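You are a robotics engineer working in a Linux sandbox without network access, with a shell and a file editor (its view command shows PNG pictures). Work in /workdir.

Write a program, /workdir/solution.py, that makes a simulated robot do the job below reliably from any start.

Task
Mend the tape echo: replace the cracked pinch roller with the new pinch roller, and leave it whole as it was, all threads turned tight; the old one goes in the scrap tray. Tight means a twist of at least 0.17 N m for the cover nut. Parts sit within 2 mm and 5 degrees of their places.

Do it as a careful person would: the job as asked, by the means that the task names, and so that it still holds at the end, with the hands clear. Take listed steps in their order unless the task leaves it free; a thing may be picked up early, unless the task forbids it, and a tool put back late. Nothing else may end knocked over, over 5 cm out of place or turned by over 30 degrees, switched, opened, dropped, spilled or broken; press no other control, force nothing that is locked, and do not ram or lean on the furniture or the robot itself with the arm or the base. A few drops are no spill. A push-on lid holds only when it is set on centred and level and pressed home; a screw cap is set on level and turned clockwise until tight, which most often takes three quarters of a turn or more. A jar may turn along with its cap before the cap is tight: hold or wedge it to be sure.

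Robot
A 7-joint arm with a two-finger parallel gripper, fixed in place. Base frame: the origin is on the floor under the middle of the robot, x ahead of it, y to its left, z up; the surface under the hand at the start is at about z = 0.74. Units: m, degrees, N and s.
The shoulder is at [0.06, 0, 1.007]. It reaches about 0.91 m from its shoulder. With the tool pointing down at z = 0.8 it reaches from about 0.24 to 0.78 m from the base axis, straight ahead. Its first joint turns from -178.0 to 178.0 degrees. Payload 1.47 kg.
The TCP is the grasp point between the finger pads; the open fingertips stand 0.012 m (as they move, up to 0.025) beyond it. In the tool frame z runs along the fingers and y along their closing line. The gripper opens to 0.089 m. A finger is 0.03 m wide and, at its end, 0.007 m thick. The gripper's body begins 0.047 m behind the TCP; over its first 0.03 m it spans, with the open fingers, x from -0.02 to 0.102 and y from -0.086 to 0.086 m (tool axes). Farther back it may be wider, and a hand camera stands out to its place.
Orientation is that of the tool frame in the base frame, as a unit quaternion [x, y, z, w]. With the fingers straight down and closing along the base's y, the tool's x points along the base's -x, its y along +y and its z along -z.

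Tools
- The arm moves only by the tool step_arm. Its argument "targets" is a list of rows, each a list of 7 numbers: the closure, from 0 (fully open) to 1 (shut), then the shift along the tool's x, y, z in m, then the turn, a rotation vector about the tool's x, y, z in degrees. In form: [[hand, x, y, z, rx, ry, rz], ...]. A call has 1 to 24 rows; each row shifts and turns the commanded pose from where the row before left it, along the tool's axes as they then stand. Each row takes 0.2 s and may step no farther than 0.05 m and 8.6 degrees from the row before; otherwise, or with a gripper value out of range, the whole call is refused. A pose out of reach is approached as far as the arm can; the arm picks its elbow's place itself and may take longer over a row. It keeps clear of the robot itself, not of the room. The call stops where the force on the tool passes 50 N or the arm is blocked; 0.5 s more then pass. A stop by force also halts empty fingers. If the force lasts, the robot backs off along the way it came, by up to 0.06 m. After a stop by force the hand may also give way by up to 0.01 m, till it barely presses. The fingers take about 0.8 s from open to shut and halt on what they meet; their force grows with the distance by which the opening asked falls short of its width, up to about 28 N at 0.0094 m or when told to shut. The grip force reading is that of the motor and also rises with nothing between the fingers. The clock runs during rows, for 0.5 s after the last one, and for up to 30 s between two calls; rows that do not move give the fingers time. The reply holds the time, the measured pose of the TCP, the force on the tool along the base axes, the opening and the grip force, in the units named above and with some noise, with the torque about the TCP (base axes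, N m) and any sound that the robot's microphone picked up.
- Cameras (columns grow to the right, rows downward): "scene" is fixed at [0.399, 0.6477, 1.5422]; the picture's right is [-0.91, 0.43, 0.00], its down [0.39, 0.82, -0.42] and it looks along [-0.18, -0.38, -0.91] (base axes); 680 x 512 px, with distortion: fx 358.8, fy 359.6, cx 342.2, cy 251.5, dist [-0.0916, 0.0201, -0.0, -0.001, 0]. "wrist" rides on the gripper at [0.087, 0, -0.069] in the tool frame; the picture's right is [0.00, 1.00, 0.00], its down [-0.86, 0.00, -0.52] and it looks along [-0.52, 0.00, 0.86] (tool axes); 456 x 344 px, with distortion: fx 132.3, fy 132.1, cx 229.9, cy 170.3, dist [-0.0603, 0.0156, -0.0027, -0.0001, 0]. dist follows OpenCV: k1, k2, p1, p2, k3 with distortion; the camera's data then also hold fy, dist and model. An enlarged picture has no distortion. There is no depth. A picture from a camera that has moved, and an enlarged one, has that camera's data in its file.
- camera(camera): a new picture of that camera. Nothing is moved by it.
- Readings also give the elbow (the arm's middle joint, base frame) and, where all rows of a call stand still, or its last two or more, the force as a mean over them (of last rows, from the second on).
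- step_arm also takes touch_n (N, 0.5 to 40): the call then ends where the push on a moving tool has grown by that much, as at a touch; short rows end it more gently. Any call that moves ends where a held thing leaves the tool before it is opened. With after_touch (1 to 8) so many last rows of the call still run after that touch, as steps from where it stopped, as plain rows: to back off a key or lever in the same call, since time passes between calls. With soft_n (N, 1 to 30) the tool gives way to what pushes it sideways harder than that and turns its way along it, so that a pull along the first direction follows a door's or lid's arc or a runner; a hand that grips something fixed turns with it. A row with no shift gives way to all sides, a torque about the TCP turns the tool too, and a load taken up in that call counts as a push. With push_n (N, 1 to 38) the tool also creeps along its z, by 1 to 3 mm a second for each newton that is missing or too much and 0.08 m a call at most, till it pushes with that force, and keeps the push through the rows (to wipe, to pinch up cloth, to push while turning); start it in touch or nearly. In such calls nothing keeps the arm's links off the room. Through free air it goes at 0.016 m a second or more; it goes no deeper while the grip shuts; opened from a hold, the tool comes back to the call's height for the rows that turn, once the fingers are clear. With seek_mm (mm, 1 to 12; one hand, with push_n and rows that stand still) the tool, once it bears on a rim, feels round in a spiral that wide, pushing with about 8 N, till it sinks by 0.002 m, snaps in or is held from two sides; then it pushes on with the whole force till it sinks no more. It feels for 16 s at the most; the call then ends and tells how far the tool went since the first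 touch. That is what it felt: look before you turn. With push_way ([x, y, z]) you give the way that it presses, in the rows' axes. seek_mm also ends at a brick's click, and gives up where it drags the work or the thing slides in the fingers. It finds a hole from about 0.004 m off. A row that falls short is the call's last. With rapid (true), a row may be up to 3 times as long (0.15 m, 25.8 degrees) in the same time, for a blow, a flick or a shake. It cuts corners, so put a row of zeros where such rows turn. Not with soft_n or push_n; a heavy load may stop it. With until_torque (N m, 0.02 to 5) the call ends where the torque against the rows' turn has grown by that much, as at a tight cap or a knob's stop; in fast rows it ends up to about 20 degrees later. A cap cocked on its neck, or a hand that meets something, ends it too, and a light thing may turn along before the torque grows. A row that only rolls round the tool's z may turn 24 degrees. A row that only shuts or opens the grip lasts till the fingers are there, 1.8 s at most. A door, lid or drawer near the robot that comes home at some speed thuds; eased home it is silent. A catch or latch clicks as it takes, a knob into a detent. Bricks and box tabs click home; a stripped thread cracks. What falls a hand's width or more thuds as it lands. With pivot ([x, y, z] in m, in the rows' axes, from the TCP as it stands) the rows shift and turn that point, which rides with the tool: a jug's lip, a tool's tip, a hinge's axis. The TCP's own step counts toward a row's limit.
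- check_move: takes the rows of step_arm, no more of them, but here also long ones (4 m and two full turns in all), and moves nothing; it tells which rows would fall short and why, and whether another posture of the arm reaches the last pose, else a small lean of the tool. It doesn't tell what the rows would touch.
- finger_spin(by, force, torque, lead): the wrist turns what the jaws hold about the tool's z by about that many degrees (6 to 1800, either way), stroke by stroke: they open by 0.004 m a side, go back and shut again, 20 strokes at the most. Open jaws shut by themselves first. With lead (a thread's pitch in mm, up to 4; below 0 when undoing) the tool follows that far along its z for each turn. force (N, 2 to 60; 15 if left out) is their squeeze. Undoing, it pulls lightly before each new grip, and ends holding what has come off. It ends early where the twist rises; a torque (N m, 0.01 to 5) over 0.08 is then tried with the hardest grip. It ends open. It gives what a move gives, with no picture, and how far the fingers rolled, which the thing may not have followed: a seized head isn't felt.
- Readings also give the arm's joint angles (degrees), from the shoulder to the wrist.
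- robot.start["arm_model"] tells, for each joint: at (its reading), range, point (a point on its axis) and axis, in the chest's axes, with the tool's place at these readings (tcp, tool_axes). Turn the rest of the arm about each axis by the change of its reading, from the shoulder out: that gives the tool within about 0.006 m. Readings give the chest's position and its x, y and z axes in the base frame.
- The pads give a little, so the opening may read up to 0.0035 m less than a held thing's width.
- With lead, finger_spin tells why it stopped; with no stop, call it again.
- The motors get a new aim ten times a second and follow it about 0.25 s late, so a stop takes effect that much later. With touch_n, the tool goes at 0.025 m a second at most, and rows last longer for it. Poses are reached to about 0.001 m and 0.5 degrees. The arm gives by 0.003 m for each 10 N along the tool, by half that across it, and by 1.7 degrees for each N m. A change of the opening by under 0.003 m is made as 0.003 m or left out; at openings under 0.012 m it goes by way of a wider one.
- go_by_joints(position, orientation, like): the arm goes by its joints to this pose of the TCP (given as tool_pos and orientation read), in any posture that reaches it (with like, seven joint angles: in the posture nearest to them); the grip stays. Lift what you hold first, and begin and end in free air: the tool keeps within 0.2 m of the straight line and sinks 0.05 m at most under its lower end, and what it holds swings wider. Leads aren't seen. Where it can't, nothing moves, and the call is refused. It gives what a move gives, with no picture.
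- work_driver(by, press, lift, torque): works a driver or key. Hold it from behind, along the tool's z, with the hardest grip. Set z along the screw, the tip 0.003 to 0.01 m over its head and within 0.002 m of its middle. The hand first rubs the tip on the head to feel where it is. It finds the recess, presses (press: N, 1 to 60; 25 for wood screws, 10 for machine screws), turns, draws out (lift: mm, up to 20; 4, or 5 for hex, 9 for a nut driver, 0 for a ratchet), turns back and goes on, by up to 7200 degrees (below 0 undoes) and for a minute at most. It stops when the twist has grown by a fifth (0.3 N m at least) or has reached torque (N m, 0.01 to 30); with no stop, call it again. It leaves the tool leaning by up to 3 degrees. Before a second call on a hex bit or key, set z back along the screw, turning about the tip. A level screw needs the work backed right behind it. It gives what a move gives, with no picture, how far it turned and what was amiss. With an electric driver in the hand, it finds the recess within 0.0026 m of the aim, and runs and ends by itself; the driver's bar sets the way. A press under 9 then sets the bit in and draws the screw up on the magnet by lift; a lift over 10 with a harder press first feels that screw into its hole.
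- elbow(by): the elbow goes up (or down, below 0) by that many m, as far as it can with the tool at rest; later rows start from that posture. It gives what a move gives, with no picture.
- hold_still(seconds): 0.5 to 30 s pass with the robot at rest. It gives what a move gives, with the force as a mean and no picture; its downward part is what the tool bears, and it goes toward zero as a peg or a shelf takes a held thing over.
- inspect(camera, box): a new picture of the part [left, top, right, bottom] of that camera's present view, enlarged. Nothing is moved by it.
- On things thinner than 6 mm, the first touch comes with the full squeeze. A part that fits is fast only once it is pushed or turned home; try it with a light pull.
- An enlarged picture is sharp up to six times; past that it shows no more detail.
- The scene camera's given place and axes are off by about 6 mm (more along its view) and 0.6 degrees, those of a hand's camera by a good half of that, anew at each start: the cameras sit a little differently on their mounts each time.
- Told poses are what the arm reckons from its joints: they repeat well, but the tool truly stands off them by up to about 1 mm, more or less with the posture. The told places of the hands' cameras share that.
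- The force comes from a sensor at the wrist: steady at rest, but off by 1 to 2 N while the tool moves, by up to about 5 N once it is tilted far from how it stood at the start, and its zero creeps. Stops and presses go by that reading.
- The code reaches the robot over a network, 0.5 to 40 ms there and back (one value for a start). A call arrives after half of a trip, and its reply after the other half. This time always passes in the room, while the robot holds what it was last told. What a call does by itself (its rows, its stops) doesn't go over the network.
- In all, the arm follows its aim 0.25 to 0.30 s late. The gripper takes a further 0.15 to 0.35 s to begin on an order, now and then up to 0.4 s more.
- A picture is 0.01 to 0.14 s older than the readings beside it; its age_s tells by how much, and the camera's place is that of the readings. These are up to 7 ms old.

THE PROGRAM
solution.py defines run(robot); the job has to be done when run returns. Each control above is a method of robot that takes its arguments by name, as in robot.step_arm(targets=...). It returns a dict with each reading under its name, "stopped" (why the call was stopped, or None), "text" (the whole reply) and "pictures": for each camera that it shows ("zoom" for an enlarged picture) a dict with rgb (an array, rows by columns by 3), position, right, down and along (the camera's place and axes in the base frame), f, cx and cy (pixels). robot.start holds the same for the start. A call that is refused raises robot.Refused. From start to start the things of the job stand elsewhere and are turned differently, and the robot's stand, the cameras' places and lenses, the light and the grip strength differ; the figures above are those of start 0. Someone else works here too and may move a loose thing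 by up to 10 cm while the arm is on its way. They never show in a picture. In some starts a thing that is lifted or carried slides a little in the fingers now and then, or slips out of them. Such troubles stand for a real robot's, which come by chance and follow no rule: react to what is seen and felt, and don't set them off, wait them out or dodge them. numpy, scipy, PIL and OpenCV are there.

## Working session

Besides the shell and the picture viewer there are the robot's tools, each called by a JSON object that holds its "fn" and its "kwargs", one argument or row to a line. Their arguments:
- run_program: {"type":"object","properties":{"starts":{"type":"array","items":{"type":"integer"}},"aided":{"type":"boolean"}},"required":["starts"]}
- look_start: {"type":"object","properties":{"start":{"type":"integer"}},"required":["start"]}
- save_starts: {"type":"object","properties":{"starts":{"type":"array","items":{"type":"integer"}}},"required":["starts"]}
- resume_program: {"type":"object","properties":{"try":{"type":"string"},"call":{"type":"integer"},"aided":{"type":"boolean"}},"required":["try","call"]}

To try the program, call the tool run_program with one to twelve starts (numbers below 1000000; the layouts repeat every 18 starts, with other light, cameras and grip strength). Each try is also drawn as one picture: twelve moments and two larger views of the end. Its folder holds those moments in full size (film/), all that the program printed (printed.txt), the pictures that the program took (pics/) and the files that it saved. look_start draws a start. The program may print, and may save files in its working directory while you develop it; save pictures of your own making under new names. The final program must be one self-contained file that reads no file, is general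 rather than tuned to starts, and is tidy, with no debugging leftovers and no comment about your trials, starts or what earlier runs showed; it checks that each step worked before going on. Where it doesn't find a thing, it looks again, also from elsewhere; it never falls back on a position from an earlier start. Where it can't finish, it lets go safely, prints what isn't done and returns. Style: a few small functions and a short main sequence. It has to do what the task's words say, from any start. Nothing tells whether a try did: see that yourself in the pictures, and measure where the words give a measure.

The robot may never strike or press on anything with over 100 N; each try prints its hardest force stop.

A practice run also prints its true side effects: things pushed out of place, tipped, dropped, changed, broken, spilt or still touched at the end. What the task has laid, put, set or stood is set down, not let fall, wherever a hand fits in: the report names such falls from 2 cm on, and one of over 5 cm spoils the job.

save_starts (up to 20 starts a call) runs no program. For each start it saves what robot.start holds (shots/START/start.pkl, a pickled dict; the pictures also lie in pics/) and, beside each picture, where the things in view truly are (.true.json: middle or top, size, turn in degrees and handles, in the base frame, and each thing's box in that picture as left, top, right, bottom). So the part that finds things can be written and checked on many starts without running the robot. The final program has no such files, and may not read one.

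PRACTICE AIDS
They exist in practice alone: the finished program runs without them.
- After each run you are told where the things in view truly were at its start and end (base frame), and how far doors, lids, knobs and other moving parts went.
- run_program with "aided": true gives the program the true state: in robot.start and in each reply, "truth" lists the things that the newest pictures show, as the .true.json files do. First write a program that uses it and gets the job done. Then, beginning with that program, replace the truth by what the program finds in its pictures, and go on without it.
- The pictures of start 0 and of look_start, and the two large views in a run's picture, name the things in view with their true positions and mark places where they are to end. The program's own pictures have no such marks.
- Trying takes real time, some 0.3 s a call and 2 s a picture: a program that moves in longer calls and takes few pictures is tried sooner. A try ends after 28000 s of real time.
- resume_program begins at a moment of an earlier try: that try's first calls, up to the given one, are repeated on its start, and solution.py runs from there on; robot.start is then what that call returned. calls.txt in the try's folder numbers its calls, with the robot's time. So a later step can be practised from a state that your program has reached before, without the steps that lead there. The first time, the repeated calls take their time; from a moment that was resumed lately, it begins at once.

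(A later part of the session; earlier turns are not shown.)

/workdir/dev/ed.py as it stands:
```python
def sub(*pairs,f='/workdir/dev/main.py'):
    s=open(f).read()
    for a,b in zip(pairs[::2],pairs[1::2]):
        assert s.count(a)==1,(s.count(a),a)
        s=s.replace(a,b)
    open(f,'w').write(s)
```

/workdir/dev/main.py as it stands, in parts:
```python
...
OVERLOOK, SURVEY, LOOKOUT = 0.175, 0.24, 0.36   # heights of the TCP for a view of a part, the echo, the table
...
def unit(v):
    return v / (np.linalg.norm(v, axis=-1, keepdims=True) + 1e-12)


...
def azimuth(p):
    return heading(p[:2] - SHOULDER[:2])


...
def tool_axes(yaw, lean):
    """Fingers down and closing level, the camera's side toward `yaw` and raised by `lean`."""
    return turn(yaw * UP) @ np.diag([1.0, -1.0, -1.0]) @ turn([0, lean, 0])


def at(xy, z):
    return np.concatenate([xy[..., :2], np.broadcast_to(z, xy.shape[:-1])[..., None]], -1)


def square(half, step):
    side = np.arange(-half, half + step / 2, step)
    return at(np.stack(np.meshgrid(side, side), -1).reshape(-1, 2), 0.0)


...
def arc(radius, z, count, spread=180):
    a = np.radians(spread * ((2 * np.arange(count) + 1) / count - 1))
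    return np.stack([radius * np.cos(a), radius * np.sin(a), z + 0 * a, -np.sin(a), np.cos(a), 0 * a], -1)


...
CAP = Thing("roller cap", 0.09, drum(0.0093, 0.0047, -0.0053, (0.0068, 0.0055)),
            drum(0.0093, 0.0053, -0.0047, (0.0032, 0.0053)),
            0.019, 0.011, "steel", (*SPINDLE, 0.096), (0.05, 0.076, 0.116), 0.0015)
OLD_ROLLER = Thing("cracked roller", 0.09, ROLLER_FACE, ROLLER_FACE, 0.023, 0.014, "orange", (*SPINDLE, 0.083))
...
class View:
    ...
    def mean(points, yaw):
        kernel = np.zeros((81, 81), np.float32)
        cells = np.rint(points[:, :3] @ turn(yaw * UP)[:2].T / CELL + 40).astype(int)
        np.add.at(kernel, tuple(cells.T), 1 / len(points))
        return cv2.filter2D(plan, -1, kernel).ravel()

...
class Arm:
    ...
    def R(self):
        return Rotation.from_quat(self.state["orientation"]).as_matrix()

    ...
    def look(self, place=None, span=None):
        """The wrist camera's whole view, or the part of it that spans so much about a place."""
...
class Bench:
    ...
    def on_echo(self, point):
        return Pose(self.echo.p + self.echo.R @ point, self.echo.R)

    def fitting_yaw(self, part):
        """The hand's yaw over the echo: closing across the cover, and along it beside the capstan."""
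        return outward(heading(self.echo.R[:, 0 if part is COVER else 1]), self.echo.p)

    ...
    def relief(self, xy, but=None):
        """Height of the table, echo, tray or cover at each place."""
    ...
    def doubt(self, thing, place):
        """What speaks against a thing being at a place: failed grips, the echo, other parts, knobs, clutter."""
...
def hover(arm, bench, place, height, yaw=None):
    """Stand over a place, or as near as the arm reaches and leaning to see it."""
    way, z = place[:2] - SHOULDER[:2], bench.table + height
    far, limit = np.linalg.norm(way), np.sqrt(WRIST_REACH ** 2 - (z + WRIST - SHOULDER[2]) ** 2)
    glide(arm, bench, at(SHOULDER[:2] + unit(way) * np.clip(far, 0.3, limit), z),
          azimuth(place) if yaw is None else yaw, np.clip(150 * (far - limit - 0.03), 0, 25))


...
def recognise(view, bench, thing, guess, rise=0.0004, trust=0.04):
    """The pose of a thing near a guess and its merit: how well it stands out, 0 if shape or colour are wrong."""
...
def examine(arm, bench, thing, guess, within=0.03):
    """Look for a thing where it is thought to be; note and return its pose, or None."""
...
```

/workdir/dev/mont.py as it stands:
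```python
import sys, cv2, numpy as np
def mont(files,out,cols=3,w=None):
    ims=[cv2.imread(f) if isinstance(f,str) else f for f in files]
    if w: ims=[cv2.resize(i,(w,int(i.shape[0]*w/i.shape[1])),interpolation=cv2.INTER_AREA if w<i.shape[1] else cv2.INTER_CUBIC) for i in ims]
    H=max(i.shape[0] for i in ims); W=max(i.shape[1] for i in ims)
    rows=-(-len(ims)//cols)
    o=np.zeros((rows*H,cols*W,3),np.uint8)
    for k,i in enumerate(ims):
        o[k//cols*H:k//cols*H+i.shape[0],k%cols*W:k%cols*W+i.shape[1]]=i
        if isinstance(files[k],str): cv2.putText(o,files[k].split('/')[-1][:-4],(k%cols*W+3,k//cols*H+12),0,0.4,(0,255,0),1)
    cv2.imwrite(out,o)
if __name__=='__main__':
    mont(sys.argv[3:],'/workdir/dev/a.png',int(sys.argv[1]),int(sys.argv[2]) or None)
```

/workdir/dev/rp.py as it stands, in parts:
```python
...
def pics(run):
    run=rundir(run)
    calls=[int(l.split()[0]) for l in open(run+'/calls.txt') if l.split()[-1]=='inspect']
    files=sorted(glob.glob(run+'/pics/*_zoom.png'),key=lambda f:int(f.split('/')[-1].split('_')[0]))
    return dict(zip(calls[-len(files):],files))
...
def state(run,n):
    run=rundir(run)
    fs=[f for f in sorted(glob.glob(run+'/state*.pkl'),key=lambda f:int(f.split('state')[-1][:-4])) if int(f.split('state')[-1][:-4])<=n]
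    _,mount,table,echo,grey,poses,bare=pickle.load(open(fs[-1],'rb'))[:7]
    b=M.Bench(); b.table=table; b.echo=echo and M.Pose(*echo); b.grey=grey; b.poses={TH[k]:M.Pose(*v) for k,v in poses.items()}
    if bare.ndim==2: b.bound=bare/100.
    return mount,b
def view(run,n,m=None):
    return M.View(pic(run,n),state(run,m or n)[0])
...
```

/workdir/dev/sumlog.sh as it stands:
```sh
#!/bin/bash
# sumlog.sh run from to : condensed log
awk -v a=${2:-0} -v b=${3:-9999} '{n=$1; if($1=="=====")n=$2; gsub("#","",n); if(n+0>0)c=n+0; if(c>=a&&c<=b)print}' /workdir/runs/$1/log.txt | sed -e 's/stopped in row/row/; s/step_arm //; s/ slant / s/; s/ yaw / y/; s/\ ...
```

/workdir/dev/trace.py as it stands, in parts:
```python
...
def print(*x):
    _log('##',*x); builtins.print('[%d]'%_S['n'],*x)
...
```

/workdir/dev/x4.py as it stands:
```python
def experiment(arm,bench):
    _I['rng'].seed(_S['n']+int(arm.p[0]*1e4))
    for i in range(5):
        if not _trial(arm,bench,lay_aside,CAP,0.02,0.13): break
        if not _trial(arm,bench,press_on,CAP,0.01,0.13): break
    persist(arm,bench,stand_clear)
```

```bash
cd /workdir && cat > /tmp/e.py <<'EOF'
import sys; sys.path.insert(0,'dev')
from ed import sub
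sub('from itertools import product','from itertools import combinations, product',
'''    def map_table(self, view):''','''    def hidden(self, eye, places):
        """Whether the echo, tray or cover stands between an eye and each place."""
        sight_lines = places + np.arange(0.01, 0.12, 0.004)[:, None, None] * unit(eye - places)
        return (self.relief(sight_lines) > sight_lines[..., 2]).any(0)

    def screened(self, eye, thing, place):
        """How much of a small part at a place is hidden from an eye, from 0 to 1."""
        return thing.round * self.hidden(eye, place + arc(thing.width / 2, 0, 12)[:, :3]).mean()

    def map_table(self, view):''',
'''def hidden(bench, eye, places):
    """Whether the echo, tray or cover stands between an eye and each place."""
    sight_lines = places + np.arange(0.01, 0.2, 0.01)[:, None, None] * unit(eye - places)
    return (bench.relief(sight_lines) > sight_lines[..., 2]).any(0)


''','',
'~hidden(bench, view.eye, places)','~bench.hidden(view.eye, places)',
'''# ---------------------------------------------------------------- finding
''','''def vantages(arm, bench, thing, place):
    """The swings of a hand that hovers over a place, each with how much of a thing there it cannot see."""
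    over = at(place, bench.table + OVERLOOK)
    return {swing: bench.screened(over + tool_axes(azimuth(place) + swing, 0) @ arm.eye, thing, place)
            for swing in range(-130, 131, 10)}


def overlook(arm, bench, thing, place):
    """Stand over a place, turned so that little hides a thing there."""
    screened = vantages(arm, bench, thing, place)
    hover(arm, bench, place, OVERLOOK, azimuth(place) + min(screened, key=lambda s: screened[s] + abs(s) / 600))


# ---------------------------------------------------------------- finding
''',
'''    hover(arm, bench, ground.mean(0), OVERLOOK)
''','''    overlook(arm, bench, part, at(ground.mean(0), np.median(ground[:, 2]) + part.height / 2))
''',
'''    across, eyes, merits = [], [], []
    for swing in (-50, 50):
''','''    screened = vantages(arm, bench, thing, pose.p)
    swings = min(((a, b) for a, b in combinations(screened, 2) if b - a > 65),
                 key=lambda pair: sum(screened[s] + abs(s - usual) / 600 for s, usual in zip(pair, (-50, 50))))
    across, eyes, merits = [], [], []
    for swing in swings:
''',
'''    seen = [recognise(arm.look(guess.p, thing.span), bench, thing, guess) for guess in guesses]
    rated = [(merit - bench.doubt(thing, pose.p), pose) for pose, merit in seen]
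''','''    rated = []
    for guess in guesses:
        if bench.screened(arm.camera, thing, guess.p) > 0.3:
            overlook(arm, bench, thing, guess.p)
        pose, merit = recognise(arm.look(guess.p, thing.span), bench, thing, guess)
        rated.append((merit - bench.doubt(thing, pose.p), pose))
''')
EOF
grep -n "def likeliest_of" -A 14 dev/main.py | head -3
```

```text
797:def likeliest_of(arm, bench, thing, guesses, standard):
798-    """The pose of a thing if it is seen at one of the guesses, with this merit at least."""
799-    seen = [recognise(arm.look(guess.p, thing.span), bench, thing, guess) for guess in guesses]
```

```bash
cd /workdir && python3 - <<'EOF'
s=open('/tmp/e.py').read()
i=s.index("'''    rated = []\n    for guess in guesses:")
s=s[:i]+"""'''    rated, screened = [], [bench.screened(arm.camera, thing, guess.p) for guess in guesses]
    for i in np.argsort(screened):
        if screened[i] > SCREENED:
            overlook(arm, bench, thing, guesses[i].p)
        pose, merit = recognise(arm.look(guesses[i].p, thing.span), bench, thing, guesses[i])
        rated.append((merit - bench.doubt(thing, pose.p), pose))
''',
'''LIKENESS = 0.45                         # least quality of a match
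''','''LIKENESS = 0.45                         # least quality of a match
SCREENED = 0.35                         # share of a part that may be hidden in a view of it
''',
'''    @property
    def opening(self):''','''    @property
    def camera(self):
        return self.p + self.R @ self.eye

    @property
    def opening(self):''',
'''        if last[2] < bench.table + 0.06 or not examine(arm, bench, thing, bench.poses[thing]):
            hover(arm, bench, last, OVERLOOK)
''','''        in_view = last[2] > bench.table + 0.06 and bench.screened(arm.camera, thing, last) < SCREENED
        if not (in_view and examine(arm, bench, thing, bench.poses[thing])):
            overlook(arm, bench, thing, last)
''',
'''    seen = examine(arm, bench, part, pose, 0.008)
    if not seen or''','''    seen = pose if bench.screened(arm.camera, part, pose.p) > SCREENED else examine(arm, bench, part, pose, 0.008)
    if not seen or''')
"""
exec(s)
EOF
cat > /tmp/t.py <<'EOF'
import sys; sys.path.insert(0,'dev')
from rp import *
mount,b=state('026_start16',137)
class A: eye=np.array([0.087,0,-0.069])
for th,p in ((M.OLD_ROLLER,M.OLD_ROLLER.seat),(M.CAP,M.CAP.seat),(M.CAP,(0.051,0.034,0.073)),(M.CAP,(0.05,0.07,0.1215)),(M.NEW_ROLLER,(0.14,0.03,0.007)),(M.NEW_ROLLER,(0.0,0.135,0.007))):
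    pl=b.on_echo(p).p
    v=M.vantages(A,b,th,pl); print(th.name,p,[int(12*x+.5) for x in v.values()])
    yaw=b.fitting_yaw(th); R=M.tool_axes(yaw,0); print('  near',b.screened(pl-R@(0,0,0.06)+R@A.eye,th,pl), 'survey', b.screened(b.on_echo((0,0.097,0.309)).p,th,pl), b.screened(b.on_echo((0,0.047,0.309)).p,th,pl))
import time; t=time.time(); M.vantages(A,b,th,pl); print(time.time()-t)
pl=b.echo.p+M.square(0.3,0.002); t=time.time(); b.hidden(b.on_echo((0,0.097,0.309)).p,pl); print(time.time()-t)
EOF
python3 /tmp/t.py
```

```text
cracked roller (0.0502, -0.006, 0.083) [3, 3, 3, 4, 4, 4, 4, 5, 5, 4, 4, 3, 3, 4, 3, 3, 4, 4, 4, 5, 4, 4, 4, 3, 3, 3, 3]
  near 0.3333333333333333 survey 0.3333333333333333 0.16666666666666666
roller cap (0.0502, -0.006, 0.096) [0, 0, 0, 0, 0, 0, 0, 0, 0, 0, 0, 0, 0, 0, 0, 0, 0, 0, 0, 0, 0, 0, 0, 0, 0, 0, 0]
  near 0.0 survey 0.0 0.0
roller cap (0.051, 0.034, 0.073) [0, 0, 0, 0, 2, 3, 5, 7, 8, 12, 12, 12, 12, 12, 12, 12, 12, 12, 9, 7, 6, 4, 2, 0, 0, 0, 0]
  near 1.0 survey 0.5833333333333334 0.25
roller cap (0.05, 0.07, 0.1215) [0, 0, 0, 0, 0, 0, 0, 0, 0, 0, 0, 0, 0, 0, 0, 0, 0, 0, 0, 0, 0, 0, 0, 0, 0, 0, 0]
  near 0.0 survey 0.0 0.0
new roller (0.14, 0.03, 0.007) [0, 0, 0, 0, 0, 0, 0, 0, 0, 0, 0, 0, 0, 0, 0, 0, 0, 3, 5, 6, 7, 8, 8, 8, 8, 8, 7]
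  near 0.0 survey 1.0 1.0
new roller (0.0, 0.135, 0.007) [4, 0, 0, 0, 0, 0, 0, 0, 0, 0, 0, 0, 0, 0, 0, 0, 0, 0, 0, 0, 0, 0, 0, 0, 0, 3, 4]
  near 0.0 survey 0.0 0.4166666666666667
0.007141828536987305
0.5637717247009277
```

```bash
cd /workdir && python3 - <<'EOF'
import sys; sys.path.insert(0,'dev')
from ed import sub
sub('SCREENED = 0.35 ','SCREENED = 0.45 ',
'bench.on_echo((0, 0.01, 0)).p, SURVEY','bench.on_echo((0, -0.025, 0)).p, SURVEY')
EOF
python3 dev/mkres.py 026_start16 112 inject.py x4.py
```

```text
(no output)
```

{"fn": "resume_program", "kwargs": {
  "try": "026_start16",
  "call": 112,
  "aided": true
}}

```text
start 16: the program ran to its end; ended at 2970 s after 1977 calls; force stops 0; side effects: none; picture: runs/033_start16/film.png
truly, at the start (base frame, m): tape echo middle [0.436, 0.308, 0.8], turned -56.0 degrees; new pinch roller middle [0.343, 0.622, 0.747], turned -119.0 degrees; head cover middle [0.406, 0.288, 0.827], turned -56.0 degrees; cover nut middle [0.406, 0.288, 0.855], turned -56.0 degrees; scrap tray top [0.467, 0.527, 0.744], turned 117.0 degrees; tape echo time knob middle [0.362, 0.258, 0.778], turned to 135.0 degrees (shut 0.0, open 270.0); tape echo repeat knob middle [0.385, 0.223, 0.778], turned to 135.0 degrees (shut 0.0, open 270.0)
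truly, at the end (base frame, m): tape echo middle [0.435, 0.308, 0.8], turned -56.0 degrees; new pinch roller middle [0.343, 0.622, 0.747], turned -119.0 degrees; head cover middle [0.472, 0.333, 0.835], turned -50.0 degrees; roller cap middle [0.429, 0.243, 0.836], turned 151.0 degrees; cracked pinch roller middle [0.429, 0.243, 0.823], turned -56.0 degrees; scrap tray top [0.467, 0.527, 0.744], turned 117.0 degrees; tape echo repeat knob middle [0.385, 0.223, 0.778], turned to 135.0 degrees (shut 0.0, open 270.0); tape echo mix knob middle [0.408, 0.188, 0.778], turned to 135.0 degrees (shut 0.0, open 270.0); tape echo time knob middle [0.361, 0.258, 0.778], turned to 135.0 degrees (shut 0.0, open 270.0); badge tin middle [0.555, 0.11, 0.749], turned -33.0 degrees; memory stick pack middle [0.626, 0.18, 0.748], turned 39.0 degrees; blue card box left front ear middle [0.624, 0.057, 0.741], turned to -0.0 degrees (shut 90.0, open 0.0); cased cassette middle [0.727, 0.263, 0.775], turned 45.0 degrees; scrap tray middle [0.467, 0.527, 0.753], turned 117.0 degrees; blue card box left side middle [0.696, 0.129, 0.741], turned to 0.0 degrees (shut 90.0, open 0.0); blue card box left back ear middle [0.766, 0.199, 0.741], turned to 0.0 degrees (shut 90.0, open 0.0)
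truly, parts that move: tape echo time knob turns from 0 (shut) to 270 (open) degrees: 135 at the start, 135 to 135 on the way, 135 at the end; tape echo repeat knob turns from 0 (shut) to 270 (open) degrees: 135 at the start, 135 to 135 on the way, 135 at the end; tape echo mix knob turns from 0 (shut) to 270 (open) degrees: 135 at the start, 135 to 135 on the way, 135 at the end; blue card box left side turns from 90 (shut) to 0 (open) degrees: 0 at the start, 0 to 0 on the way, 0 at the end; blue card box left front ear turns from 90 (shut) to 0 (open) degrees: -0 at the start, -0 to -0 on the way, -0 at the end; blue card box left back ear turns from 90 (shut) to 0 (open) degrees: 0 at the start, 0 to 0 on the way, 0 at the end; blue card box left lid wing turns from 90 (shut) to 0 (open) degrees: 0 at the start, 0 to 0 on the way, 0 at the end; blue card box front wall turns from 90 (shut) to 0 (open) degrees: -0 at the start, -0 to -0 on the way, -0 at the end
[135] Setback: injected drop of the roller cap
[165]   had lain [ 49.  70. 121.] 0
[175] TRIAL lay_aside roller cap ok 61 calls
[194] Setback: injected drop of the roller cap
[225]   had lain [ 51.  74. 121.] 0
[247] TRIAL press_on roller cap ok 72 calls
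[271] Setback: injected drop of the roller cap
[304]   had lain [ 50.  78. 121.] 0
[314] TRIAL lay_aside roller cap ok 67 calls
[333] Setback: injected drop of the roller cap
[366]   had lain [ 45.  76. 121.] 180
[525] Setback: the roller cap does not come to sit well in the fingers
[702] Setback: the roller cap does not come to sit well in the fingers
[760] TRIAL press_on roller cap ok 446 calls
[783] Setback: injected drop of the roller cap
[816]   had lain [ 50.  76. 121.] 0
[826] TRIAL lay_aside roller cap ok 66 calls
[845] Setback: injected drop of the roller cap
[997] Setback: the roller cap is not to be seen
[1040]   had lain [51. 23. 79.] 81
[1040] Setback: the roller cap does not lie as it did
[1054] Setback: something is in the hand's way
[1179] TRIAL press_on roller cap ok 353 calls
[1202] Setback: injected drop of the roller cap
[1235]   had lain [ 50.  60. 121.] 0
[1245] TRIAL lay_aside roller cap ok 66 calls
[1271] Setback: injected drop of the roller cap
[1433] Setback: the roller cap is not to be seen
[1621] Setback: the roller cap is not to be seen
[1808] Setback: the roller cap is not to be seen
[1920]   had lain [49. -5. 97.] 0
[1946] TRIAL press_on roller cap ok 701 calls
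[1969] Setback: injected drop of the roller cap
[2001]   had lain [43. 26. 75.] 157
[2011] TRIAL lay_aside roller cap ok 65 calls
[2033] Setback: injected drop of the roller cap
[2064]   had lain [-237.    4.    5.] 0
[2087] TRIAL press_on roller cap ok 76 calls
```

```bash
cd /workdir && dev/sumlog.sh 033_start16 330 560 175 | grep -v "track\|hold_still" | grep -v "#3[3-6]" | head -70
```

```text
!! DROP 333 roller cap at [51. 46. 134.] None 0.0
## Setback: injected drop of the roller cap
 340 changes roller cap ['err [-7.4 2.6 0.2] tilt 180', 'err [174.6 -93.4 -115.8] tilt 180', 'err [12.6 -3.4 0.2] tilt 180', 'err [-65.4 266.6 -89.8] tilt 180', 'err [104.6 -1
 351 pin_down roller cap [0.494 0.2934 0.8612] err [0. 0.4 0.2] tilt 180 M 0.58
 358 best_stance roller cap at [0.4944 0.2933 0.8612] rel 4 lean -30 x 0.011 [0, 0, 0, 0, 0, 0]
## had lain [45. 76. 121.] 180
 369 best_stance roller cap at [0.312 0.5 0.7583] rel 78 lean 42 x 0.011 [0, 0, 0, 0, 0, 3]
 #371 roller cap q 0.76 [0.3127 0.5011 0.8754] s109 y-15.5 err [-0.3 0.1 0.4] tilt 108 hold [11.2 -0.4 23.5] tilt 150.7 kept 0.76 slid 0.59
 373 {'touch_n': 2.5} t 635.7 [0.2894, 0.5053, 0.7686] F [0.6, 1.1, 0.4] w 0.0184 gf 27.3 row 12: touch 
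 #378 tape echo q 0.96 [0.4056 0.288 0.7397] s0 y-55.7 
 #378 tape echo q 0.49 [0.4055 0.2878 0.7397] s0 y-55.6 
 #381 roller cap q 0.72 [0.3062 0.4915 0.7492] s90 y-14.3 err [0.2 -0.5 0.2] tilt 90 M 0.54 
 383 best_stance roller cap at [0.3062 0.4915 0.7492] rel -102 lean 30 x -0.006 [0, 0, 1, 7, 0, 0]
 #387 roller cap q 0.60 [0.3062 0.4916 0.7493] s90 y164.2 err [0.2 -0.4 0.3] tilt 90 M 0.39 
 #392 roller cap q 0.62 [0.3058 0.4913 0.7611] s90 y165.6 err [-1.2 0.3 0.1] tilt 90 hold [-5.5 -0.3 21.6] tilt 119.6 kept 0.62 slid 0.62
 394 best_stance roller cap at [0.308 0.496 0.7492] rel -57 lean 30 x -0.005 [0, 0, 0, 0, 0, 0]
 #396 roller cap q 0.66 [0.3082 0.4957 0.7877] s90 y119.9 err [-0.8 0.7 -0.3] tilt 90 hold [-5.5 -0.2 21.7] tilt 119.8 kept 0.59 slid 0.66
 398 {'touch_n': 2.5} t 669.8 [0.3116, 0.4909, 0.7707] F [1.3, 0.5, 0.5] w 0.0184 gf 28.2 row 11: touch 
 #403 tape echo q 0.95 [0.4054 0.2877 0.7397] s0 y-55.8 
 #403 tape echo q 0.59 [0.4098 0.2905 0.7398] s0 y-55.6 
 #406 roller cap q 0.65 [0.3085 0.4959 0.7493] s90 y119.7 err [-0.5 -0.1 0.3] tilt 90 M 0.35 
 408 best_stance roller cap at [0.3084 0.4959 0.7492] rel -56 lean -15 x -0.006 [0, 0, 0, 0, 0, 0]
 #412 roller cap q 0.75 [0.3086 0.4956 0.7493] s90 y-59.3 err [-0.4 -0.4 0.3] tilt 90 M 0.56 
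 #417 roller cap q 0.76 [0.3078 0.4955 0.7614] s89 y-60.1 err [-0.2 -0.5 0.4] tilt 90 hold [-5.9 -0.2 22.7] tilt -104.4 kept 0.75 slid 0.76
 419 best_stance roller cap at [0.304 0.504 0.7495] rel 4 lean -18 x -0.006 [0, 0, 0, 0, 0, 0]
 #421 roller cap q 0.73 [0.3041 0.5046 0.7876] s86 y-120.2 err [-0.9 0.6 0.6] tilt 87 hold [-5.8 -0.2 22.8] tilt -104.5 kept 0.70 slid 0.73
 423 {'touch_n': 2.5} t 702.7 [0.3104, 0.5139, 0.7696] F [1.7, 0.8, 0.1] w 0.0184 gf 27.7 row 12: touch 
 #428 tape echo q 0.96 [0.4055 0.2877 0.7397] s0 y-55.6 
 #428 tape echo q 0.49 [0.4054 0.2876 0.7397] s0 y-55.6 
 #431 roller cap q 0.57 [0.304 0.5022 0.7492] s90 y-117.3 err [-0. 0.2 0.2] tilt 90 M 0.39 
 433 best_stance roller cap at [0.304 0.5022 0.7492] rel 1 lean 0 x 0.000 [0, 0, 0, 0, 0, 0]
 #437 roller cap q 0.65 [0.3036 0.5024 0.7493] s90 y-119.0 err [-0.4 0.4 0.3] tilt 90 M 0.51 
 #442 roller cap q 0.71 [0.3032 0.5027 0.7611] s90 y-117.1 err [-0.8 0.7 0.1] tilt 90 hold [0.2 -0.3 20.4] tilt -89.5 kept 0.66 slid 0.71
 444 best_stance roller cap at [0.304 0.504 0.7497] rel 4 lean 6 x 0.000 [0, 0, 0, 0, 0, 0]
 #446 roller cap q 0.71 [0.3043 0.5044 0.7866] s95 y-120.1 err [-0.7 0.4 0.6] tilt 96 hold [0.2 -0.3 20.5] tilt -89.3 kept 0.68 slid 0.71
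 448 {'touch_n': 2.5} t 733.3 [0.3036, 0.5018, 0.7704] F [1.3, 0.4, 0.3] w 0.0189 gf 28.0 row 11: touch 
 #453 tape echo q 0.93 [0.4054 0.2877 0.7397] s0 y-55.6 
 #453 tape echo q 0.59 [0.4098 0.2906 0.7398] s0 y-55.6 
 #456 roller cap q 0.70 [0.3053 0.505 0.7493] s90 y-119.8 err [0.3 0. 0.3] tilt 90 M 0.52 
 458 best_stance roller cap at [0.3053 0.505 0.7492] rel 4 lean 0 x 0.000 [0, 0, 0, 0, 0, 0]
 #462 roller cap q 0.66 [0.305 0.5051 0.7492] s90 y-119.7 err [0. 0.1 0.2] tilt 90 M 0.51 
 #467 roller cap q 0.74 [0.3053 0.5051 0.7613] s90 y-120.1 err [-0.7 0.1 -0.7] tilt 90 hold [0.7 -0.3 20. ] tilt -89.7 kept 0.73 slid 0.74
 469 best_stance roller cap at [0.304 0.504 0.7497] rel 4 lean 6 x 0.001 [0, 0, 0, 0, 0, 0]
 #471 roller cap q 0.74 [0.3041 0.5035 0.7868] s95 y-119.9 err [-0.9 -0.5 -0.2] tilt 96 hold [0.7 -0.3 20. ] tilt -89.4 kept 0.73 slid 0.74
 473 {'touch_n': 2.5} t 763.8 [0.3031, 0.5019, 0.7691] F [1.4, 0.5, 1.0] w 0.0184 gf 28.1 row 11: touch 
 #478 tape echo q 0.96 [0.4055 0.2875 0.7397] s0 y-55.7 
 #478 tape echo q 0.49 [0.4055 0.2874 0.7398] s0 y-55.6 
 #481 roller cap q 0.62 [0.3051 0.5055 0.7492] s90 y-117.3 err [0.1 -0.5 0.2] tilt 90 M 0.44 
 483 best_stance roller cap at [0.3051 0.5055 0.7492] rel 1 lean 0 x 0.000 [0, 0, 0, 0, 0, 0]
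 #487 roller cap q 0.67 [0.3048 0.5057 0.7493] s90 y-118.2 err [-0.2 -0.3 0.3] tilt 90 M 0.52 
 #492 roller cap q 0.73 [0.3045 0.5055 0.7615] s90 y-117.5 err [-0.5 -0.5 -0.5] tilt 90 hold [-0.2 -0.2 19.9] tilt -89.6 kept 0.70 slid 0.73
 494 best_stance roller cap at [0.304 0.504 0.7497] rel 4 lean 6 x -0.000 [0, 0, 0, 0, 0, 0]
 #496 roller cap q 0.72 [0.304 0.5038 0.7868] s96 y-119.6 err [-1. -0.2 -0.2] tilt 96 hold [-0.3 -0.2 20. ] tilt -89.4 kept 0.70 slid 0.72
 498 {'touch_n': 2.5} t 794.5 [0.3035, 0.5024, 0.7694] F [1.0, 0.9, 0.4] w 0.0189 gf 27.9 row 11: touch 
 #503 tape echo q 0.96 [0.4055 0.2877 0.7398] s0 y-55.7 
 #503 tape echo q 0.48 [0.4055 0.2875 0.7398] s0 y-55.6 
 #506 roller cap q 0.50 [0.3075 0.505 0.7492] s90 y-118.1 err [-0.5 -0. 0.2] tilt 84 M 0.33 
 508 best_stance roller cap at [0.3075 0.505 0.7492] rel 2 lean 0 x 0.000 [0, 0, 0, 0, 0, 0]
 #512 roller cap q 0.52 [0.3073 0.5059 0.7492] s90 y-120.9 err [-0.7 0.9 0.2] tilt 84 M 0.37 
 #517 roller cap q 0.69 [0.3058 0.5032 0.7589] s85 y-118.4 err [-1.2 -1.8 -2.1] tilt 84 hold [-3.5 -0.2 21.8] tilt -84.8 kept 0.55 slid 0.69
 519 best_stance roller cap at [0.308 0.508 0.7493] rel 4 lean 6 x -0.003 [0, 0, 0, 0, 0, 0]
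 #521 roller cap q 0.74 [0.3086 0.5077 0.7873] s91 y-119.9 err [-1.4 -1.3 -2.7] tilt 90 hold [-3.4 -0.1 21.7] tilt -84.9 kept 0.73 slid 0.74
 523 {'touch_n': 2.5} t 825.7 [0.3079, 0.5099, 0.7692] F [1.3, 0.8, 0.2] w 0.0189 gf 27.2 row 13: touch 
## Setback: the roller cap does not come to sit well in the fingers
 #530 tape echo q 0.96 [0.4055 0.2877 0.7397] s0 y-55.6 
 #530 tape echo q 0.59 [0.4099 0.2905 0.7397] s0 y-55.6 
 #533 roller cap q 0.51 [0.3104 0.5108 0.7492] s90 y-120.1 err [0.4 -0.2 0.2] tilt 84 M 0.34 
 535 best_stance roller cap at [0.3104 0.5108 0.7492] rel 4 lean 0 x 0.000 [0, 0, 0, 0, 0, 0]
 #539 roller cap q 0.49 [0.3101 0.511 0.7492] s90 y-119.5 err [0.1 -0. 0.2] tilt 84 M 0.34 
 #544 roller cap q 0.73 [0.3086 0.5097 0.7602] s85 y-120.4 err [-1.4 -1.3 -0.8] tilt 84 hold [-1.6 -0.2 21.1] tilt -85.1 kept 0.56 slid 0.73
```

```bash
cd /workdir && dev/sumlog.sh 033_start16 1262 1310 175 | grep -v "track\|hold_still" | head -40; echo; dev/sumlog.sh 033_start16 843 885 175 | grep -v "track\|hold_still" | head -40
```

```text
 #1263 tape echo q 0.80 [0.4049 0.2878 0.7398] s0 y-55.7 
 #1263 tape echo q 0.42 [0.3878 0.2759 0.7398] s0 y-55.9 
 #1264 roller cap q 0.70 [0.4278 0.2428 0.863 ] s1 y-4.8 err [-1.2 -0.2 0. ] tilt 1 hold [-0.2 -0.2 21.3] tilt 0.1 kept 0.70 slid 0.70
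!! DROP 1271 roller cap at [50. -6. 113.] None 0.0
## Setback: injected drop of the roller cap
 1275 changes roller cap ['err [68.8 43.6 24.2] tilt 0', 'err [0.8 -2.4 8.2] tilt 0', 'err [-1.2 -16.4 -22.8] tilt 0', 'err [48.8 41.6 24.2] tilt 0', 'err [-3.2 3.6 -22.8] til
 #1276 roller cap q 0.35 [0.4879 0.2785 0.8652] s90 y-139.5 err [58.9 34.5 28.2] tilt 0 M 0.00 D 0.00
 #1277 roller cap q 0.36 [0.4329 0.251 0.8452] s0 y16.4 err [3.9 7. 8.2] tilt 0 M 0.00 D 0.00
 #1278 roller cap q 0.36 [0.4767 0.2759 0.8652] s90 y-140.0 err [47.7 31.9 28.2] tilt 0 M 0.00 D 0.00
 #1279 roller cap q 0.47 [0.4204 0.218 0.8196] s113 y34.6 err [-8.6 -26. -17.4] tilt 0 M 0.24 D 0.00
 #1280 roller cap q 0.29 [0.4308 0.2401 0.8142] s0 y-71.8 err [ 1.8 -3.9 -22.8] tilt 0 M 0.00 D 0.30
 #1282 roller cap q 0.42 [0.4245 0.2102 0.8192] s110 y34.4 err [-4.5 -33.8 -17.8] tilt 0 M 0.00 D 0.00
 1282 pin_down roller cap [0.4245 0.2102 0.8192] err [-4.5 -33.8 -17.8] tilt 0 M 0.00
 #1285 roller cap q 0.44 [0.4323 0.2458 0.8452] s0 y49.5 err [3.3 1.8 8.2] tilt 0 M 0.00 D 0.00
 #1286 roller cap q 0.58 [0.4258 0.2178 0.8196] s124 y34.2 err [-3.2 -26.2 -17.4] tilt 0 M 0.35 D 0.00
 #1287 roller cap q 0.27 [0.4158 0.2375 0.8142] s0 y-23.7 err [-13.2 -6.5 -22.8] tilt 0 M 0.00 D 0.00
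 #1289 roller cap q 0.72 [0.3798 0.2838 0.8196] s122 y34.5 err [-49.2 39.8 -17.4] tilt 0 M 0.53 D 0.00
 #1291 roller cap q 0.31 [0.3811 0.2727 0.8182] s90 y25.3 err [-47.9 28.7 -18.8] tilt 0 M 0.00 D 0.00
 1291 pin_down roller cap [0.3811 0.2727 0.8182] err [-47.9 28.7 -18.8] tilt 0 M 0.00
 #1293 roller cap q 0.41 [0.4172 0.2214 0.8196] s111 y34.5 err [-11.8 -22.6 -17.4] tilt 0 M 0.00 D 0.00
 1293 pin_down roller cap [0.4172 0.2214 0.8196] err [-11.8 -22.6 -17.4] tilt 0 M 0.00
 #1302 roller cap q 0.61 [0.3903 0.3289 0.8372] s90 y-140.0 err [-38.7 84.9 0.2] tilt 0 M 0.31 D 0.00
 #1303 roller cap q 0.51 [0.4308 0.2446 0.8452] s0 y31.1 err [1.8 0.6 8.2] tilt 0 M 0.22 D 0.00
 #1304 roller cap q 0.46 [0.4165 0.1983 0.8147] s90 y-143.2 err [-12.5 -45.7 -22.3] tilt 0 M 0.11 D 0.00
 #1305 roller cap q 0.35 [0.3977 0.2901 0.8182] s90 y-86.5 err [-31.3 46.1 -18.8] tilt 0 M 0.00 D 0.00
 #1306 roller cap q 0.35 [0.4005 0.2873 0.8182] s90 y-90.7 err [-28.5 43.3 -18.8] tilt 0 M 0.00 D 0.50
 #1307 roller cap q 0.43 [0.3772 0.3419 0.8182] s90 y-137.6 err [-51.8 97.9 -18.8] tilt 0 M 0.00 D 0.00
 #1309 roller cap q 0.30 [0.4067 0.1916 0.7452] s0 y-114.5 err [-22.3 -52.4 -91.8] tilt 0 M 0.00 D 0.30

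!! DROP 845 roller cap at [50. 38. 133.] None 0.0
## Setback: injected drop of the roller cap
 852 changes roller cap ['err [-1.6 -0.5 -4.8] tilt 81', 'err [46.4 31.5 42.2] tilt 81', 'err [28.4 21.5 42.2] tilt 81', 'err [-65.6 7.5 -8.3] tilt 81', 'err [214.4 -58.5 -73.
 #853 roller cap q 0.63 [0.4531 0.2575 0.8197] s108 y71.7 err [0.1 -0.5 0.7] tilt 81 M 0.45 D 0.00
 #854 roller cap q 0.21 [0.5093 0.3006 0.8652] s90 y37.7 err [56.3 42.6 46.2] tilt 81 M 0.00 D 0.00
 #855 roller cap q 0.27 [0.4722 0.2794 0.8652] s90 y-143.8 err [19.2 21.4 46.2] tilt 81 M 0.00 D 0.00
 #856 roller cap q 0.49 [0.6594 0.1887 0.7506] s129 y129.2 err [206.4 -69.3 -68.4] tilt 81 M 0.00 D 0.15
 #857 roller cap q 0.41 [0.3817 0.2729 0.8161] s113 y34.3 err [-71.3 14.9 -2.9] tilt 81 M 0.00 D 0.00
 #859 roller cap q 0.60 [0.4551 0.2592 0.8217] s90 y65.6 err [2.1 1.2 2.7] tilt 81 M 0.38 D 0.00
 #862 roller cap q 0.41 [0.4535 0.2582 0.8181] s90 y64.6 err [0.5 0.2 -0.9] tilt 81 M 0.00 D 0.00
 862 pin_down roller cap [0.4535 0.2582 0.8181] err [0.5 0.2 -0.9] tilt 81 M 0.00
 #866 roller cap q 0.51 [0.4327 0.2168 0.8182] s90 y34.9 err [-20.3 -41.2 -0.8] tilt 81 M 0.41 D 0.00
 #867 roller cap q 0.48 [0.5045 0.2389 0.8232] s90 y-56.2 err [51.5 -19.1 4.2] tilt 81 M 0.15 D 0.00
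 #868 roller cap q 0.28 [0.4548 0.2715 0.8147] s90 y-101.4 err [1.8 13.5 -4.3] tilt 81 M 0.00 D 0.00
 #869 roller cap q 0.50 [0.4532 0.2586 0.8182] s90 y-118.5 err [0.2 0.6 -0.8] tilt 81 M 0.25 D 0.00
 #871 roller cap q 0.40 [0.424 0.2126 0.8195] s112 y34.4 err [-29. -45.4 0.5] tilt 81 M 0.00 D 0.00
 871 pin_down roller cap [0.424 0.2126 0.8195] err [-29. -45.4 0.5] tilt 81 M 0.00
 #873 roller cap q 0.49 [0.4538 0.2589 0.8199] s90 y68.7 err [0.8 0.9 0.9] tilt 81 M 0.22 D 0.00
 #876 roller cap q 0.47 [0.4528 0.258 0.8184] s90 y73.4 err [-0.2 0. -0.6] tilt 81 M 0.28 D 0.00
 877 pin_down roller cap [0.4531 0.2588 0.8182] err [0.1 0.8 -0.8] tilt 81 M 0.25
```

```bash
cd /workdir && dev/sumlog.sh 033_start16 560 762 175 | grep "best_stance\|Setback\|hold \[" | grep -v "hold_still" | tail -22; python3 - <<'EOF'
import sys; sys.path.insert(0,'dev')
import cv2,numpy as np
from mont import mont
from rp import pics
r='runs/033_start16/'
P=pics('033_start16')
ims=[cv2.imread(r+'map433.png')]+[cv2.imread(P[n]) for n in (431,437,1277,1303,862)]
mont(ims,'dev/a.png',3,400)
EOF
```

```text
 596 best_stance roller cap at [0.308 0.512 0.7493] rel 4 lean 6 x -0.003 [0, 0, 0, 0, 0, 0]
 #598 roller cap q 0.77 [0.3077 0.5126 0.7872] s92 y-120.3 err [-1.3 -1.4 -2.8] tilt 91 hold [-2.5 -0.3 22.9] tilt -85.5 kept 0.74 slid 0.77
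 610 best_stance roller cap at [0.3099 0.515 0.7492] rel 4 lean 0 x 0.000 [0, 0, 0, 0, 0, 0]
 #619 roller cap q 0.72 [0.309 0.5128 0.7591] s85 y-119.4 err [-2. -2.2 -1.9] tilt 84 hold [-2.2 -0.2 22.2] tilt -85.5 kept 0.56 slid 0.72
 621 best_stance roller cap at [0.308 0.512 0.7493] rel 4 lean 6 x -0.002 [0, 0, 0, 0, 0, 0]
 #623 roller cap q 0.77 [0.3077 0.5124 0.7873] s92 y-120.3 err [-1.3 -1.6 -2.7] tilt 91 hold [-2.2 -0.2 22.1] tilt -85.5 kept 0.76 slid 0.77
 635 best_stance roller cap at [0.3101 0.5152 0.7492] rel 4 lean 0 x 0.000 [0, 0, 0, 0, 0, 0]
 #644 roller cap q 0.74 [0.3094 0.5139 0.7607] s85 y-119.8 err [-0.6 -1.1 -1.3] tilt 84 hold [-0.2 -0.2 20.6] tilt -85.2 kept 0.57 slid 0.74
 646 best_stance roller cap at [0.308 0.512 0.7493] rel 4 lean 6 x -0.000 [0, 0, 0, 0, 0, 0]
 #648 roller cap q 0.76 [0.3081 0.5124 0.7875] s91 y-119.9 err [-0.9 -0.6 -1.5] tilt 90 hold [-0.3 -0.2 20.6] tilt -85.0 kept 0.76 slid 0.76
 660 best_stance roller cap at [0.3098 0.5146 0.7492] rel 5 lean -15 x -0.006 [0, 0, 0, 0, 0, 0]
 #669 roller cap q 0.61 [0.3094 0.5136 0.761 ] s95 y59.1 err [-0.6 -0.4 -1. ] tilt 85 hold [-6.5 -0.2 23.2] tilt 80.4 kept 0.49 slid 0.61
 671 best_stance roller cap at [0.232 0.54 0.7488] rel -108 lean 54 x -0.006 [0, 0, 0, 0, 0, 1]
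 #673 roller cap q 0.58 [0.2319 0.5397 0.7869] s26 y179.7 err [-0.1 -0.3 -1.1] tilt 154 hold [-6.4 -0.2 23.1] tilt 80.0 kept 0.56 slid 0.58
 685 best_stance roller cap at [0.2327 0.5403 0.7453] rel 2 lean -30 x 0.011 [0, 0, 0, 0, 0, 0]
 #694 roller cap q 0.68 [0.2321 0.5392 0.7579] s179 y-110.9 err [0.1 -0.8 -0.1] tilt 180 hold [10.7 0. 22.3] tilt 150.9 kept 0.68 slid 0.68
 696 best_stance roller cap at [0.232 0.54 0.7588] rel -48 lean 42 x 0.011 [0, 0, 0, 0, 0, 0]
 #698 roller cap q 0.72 [0.2317 0.5397 0.7967] s109 y120.0 err [-0.3 -0.3 -0.3] tilt 108 hold [10.8 -0.1 22.2] tilt 151.0 kept 0.72 slid 0.59
## Setback: the roller cap does not come to sit well in the fingers
 728 best_stance roller cap at [0.2445 0.5226 0.7452] rel 1 lean 0 x 0.000 [0, 0, 0, 0, 0, 0]
 #737 roller cap q 0.66 [0.2431 0.522 0.7572] s0 y27.8 err [-0.9 -1. -0.8] tilt 0 hold [-0.4 -0.2 21.4] tilt -0.1 kept 0.66 slid 0.59
 #741 roller cap q 0.66 [0.4284 0.2425 0.8639] s0 y125.2 err [-0.6 -0.5 -0.1] tilt 0 hold [-0.3 -0.2 21.4] tilt 0.1 kept 0.66 slid 0.66
```

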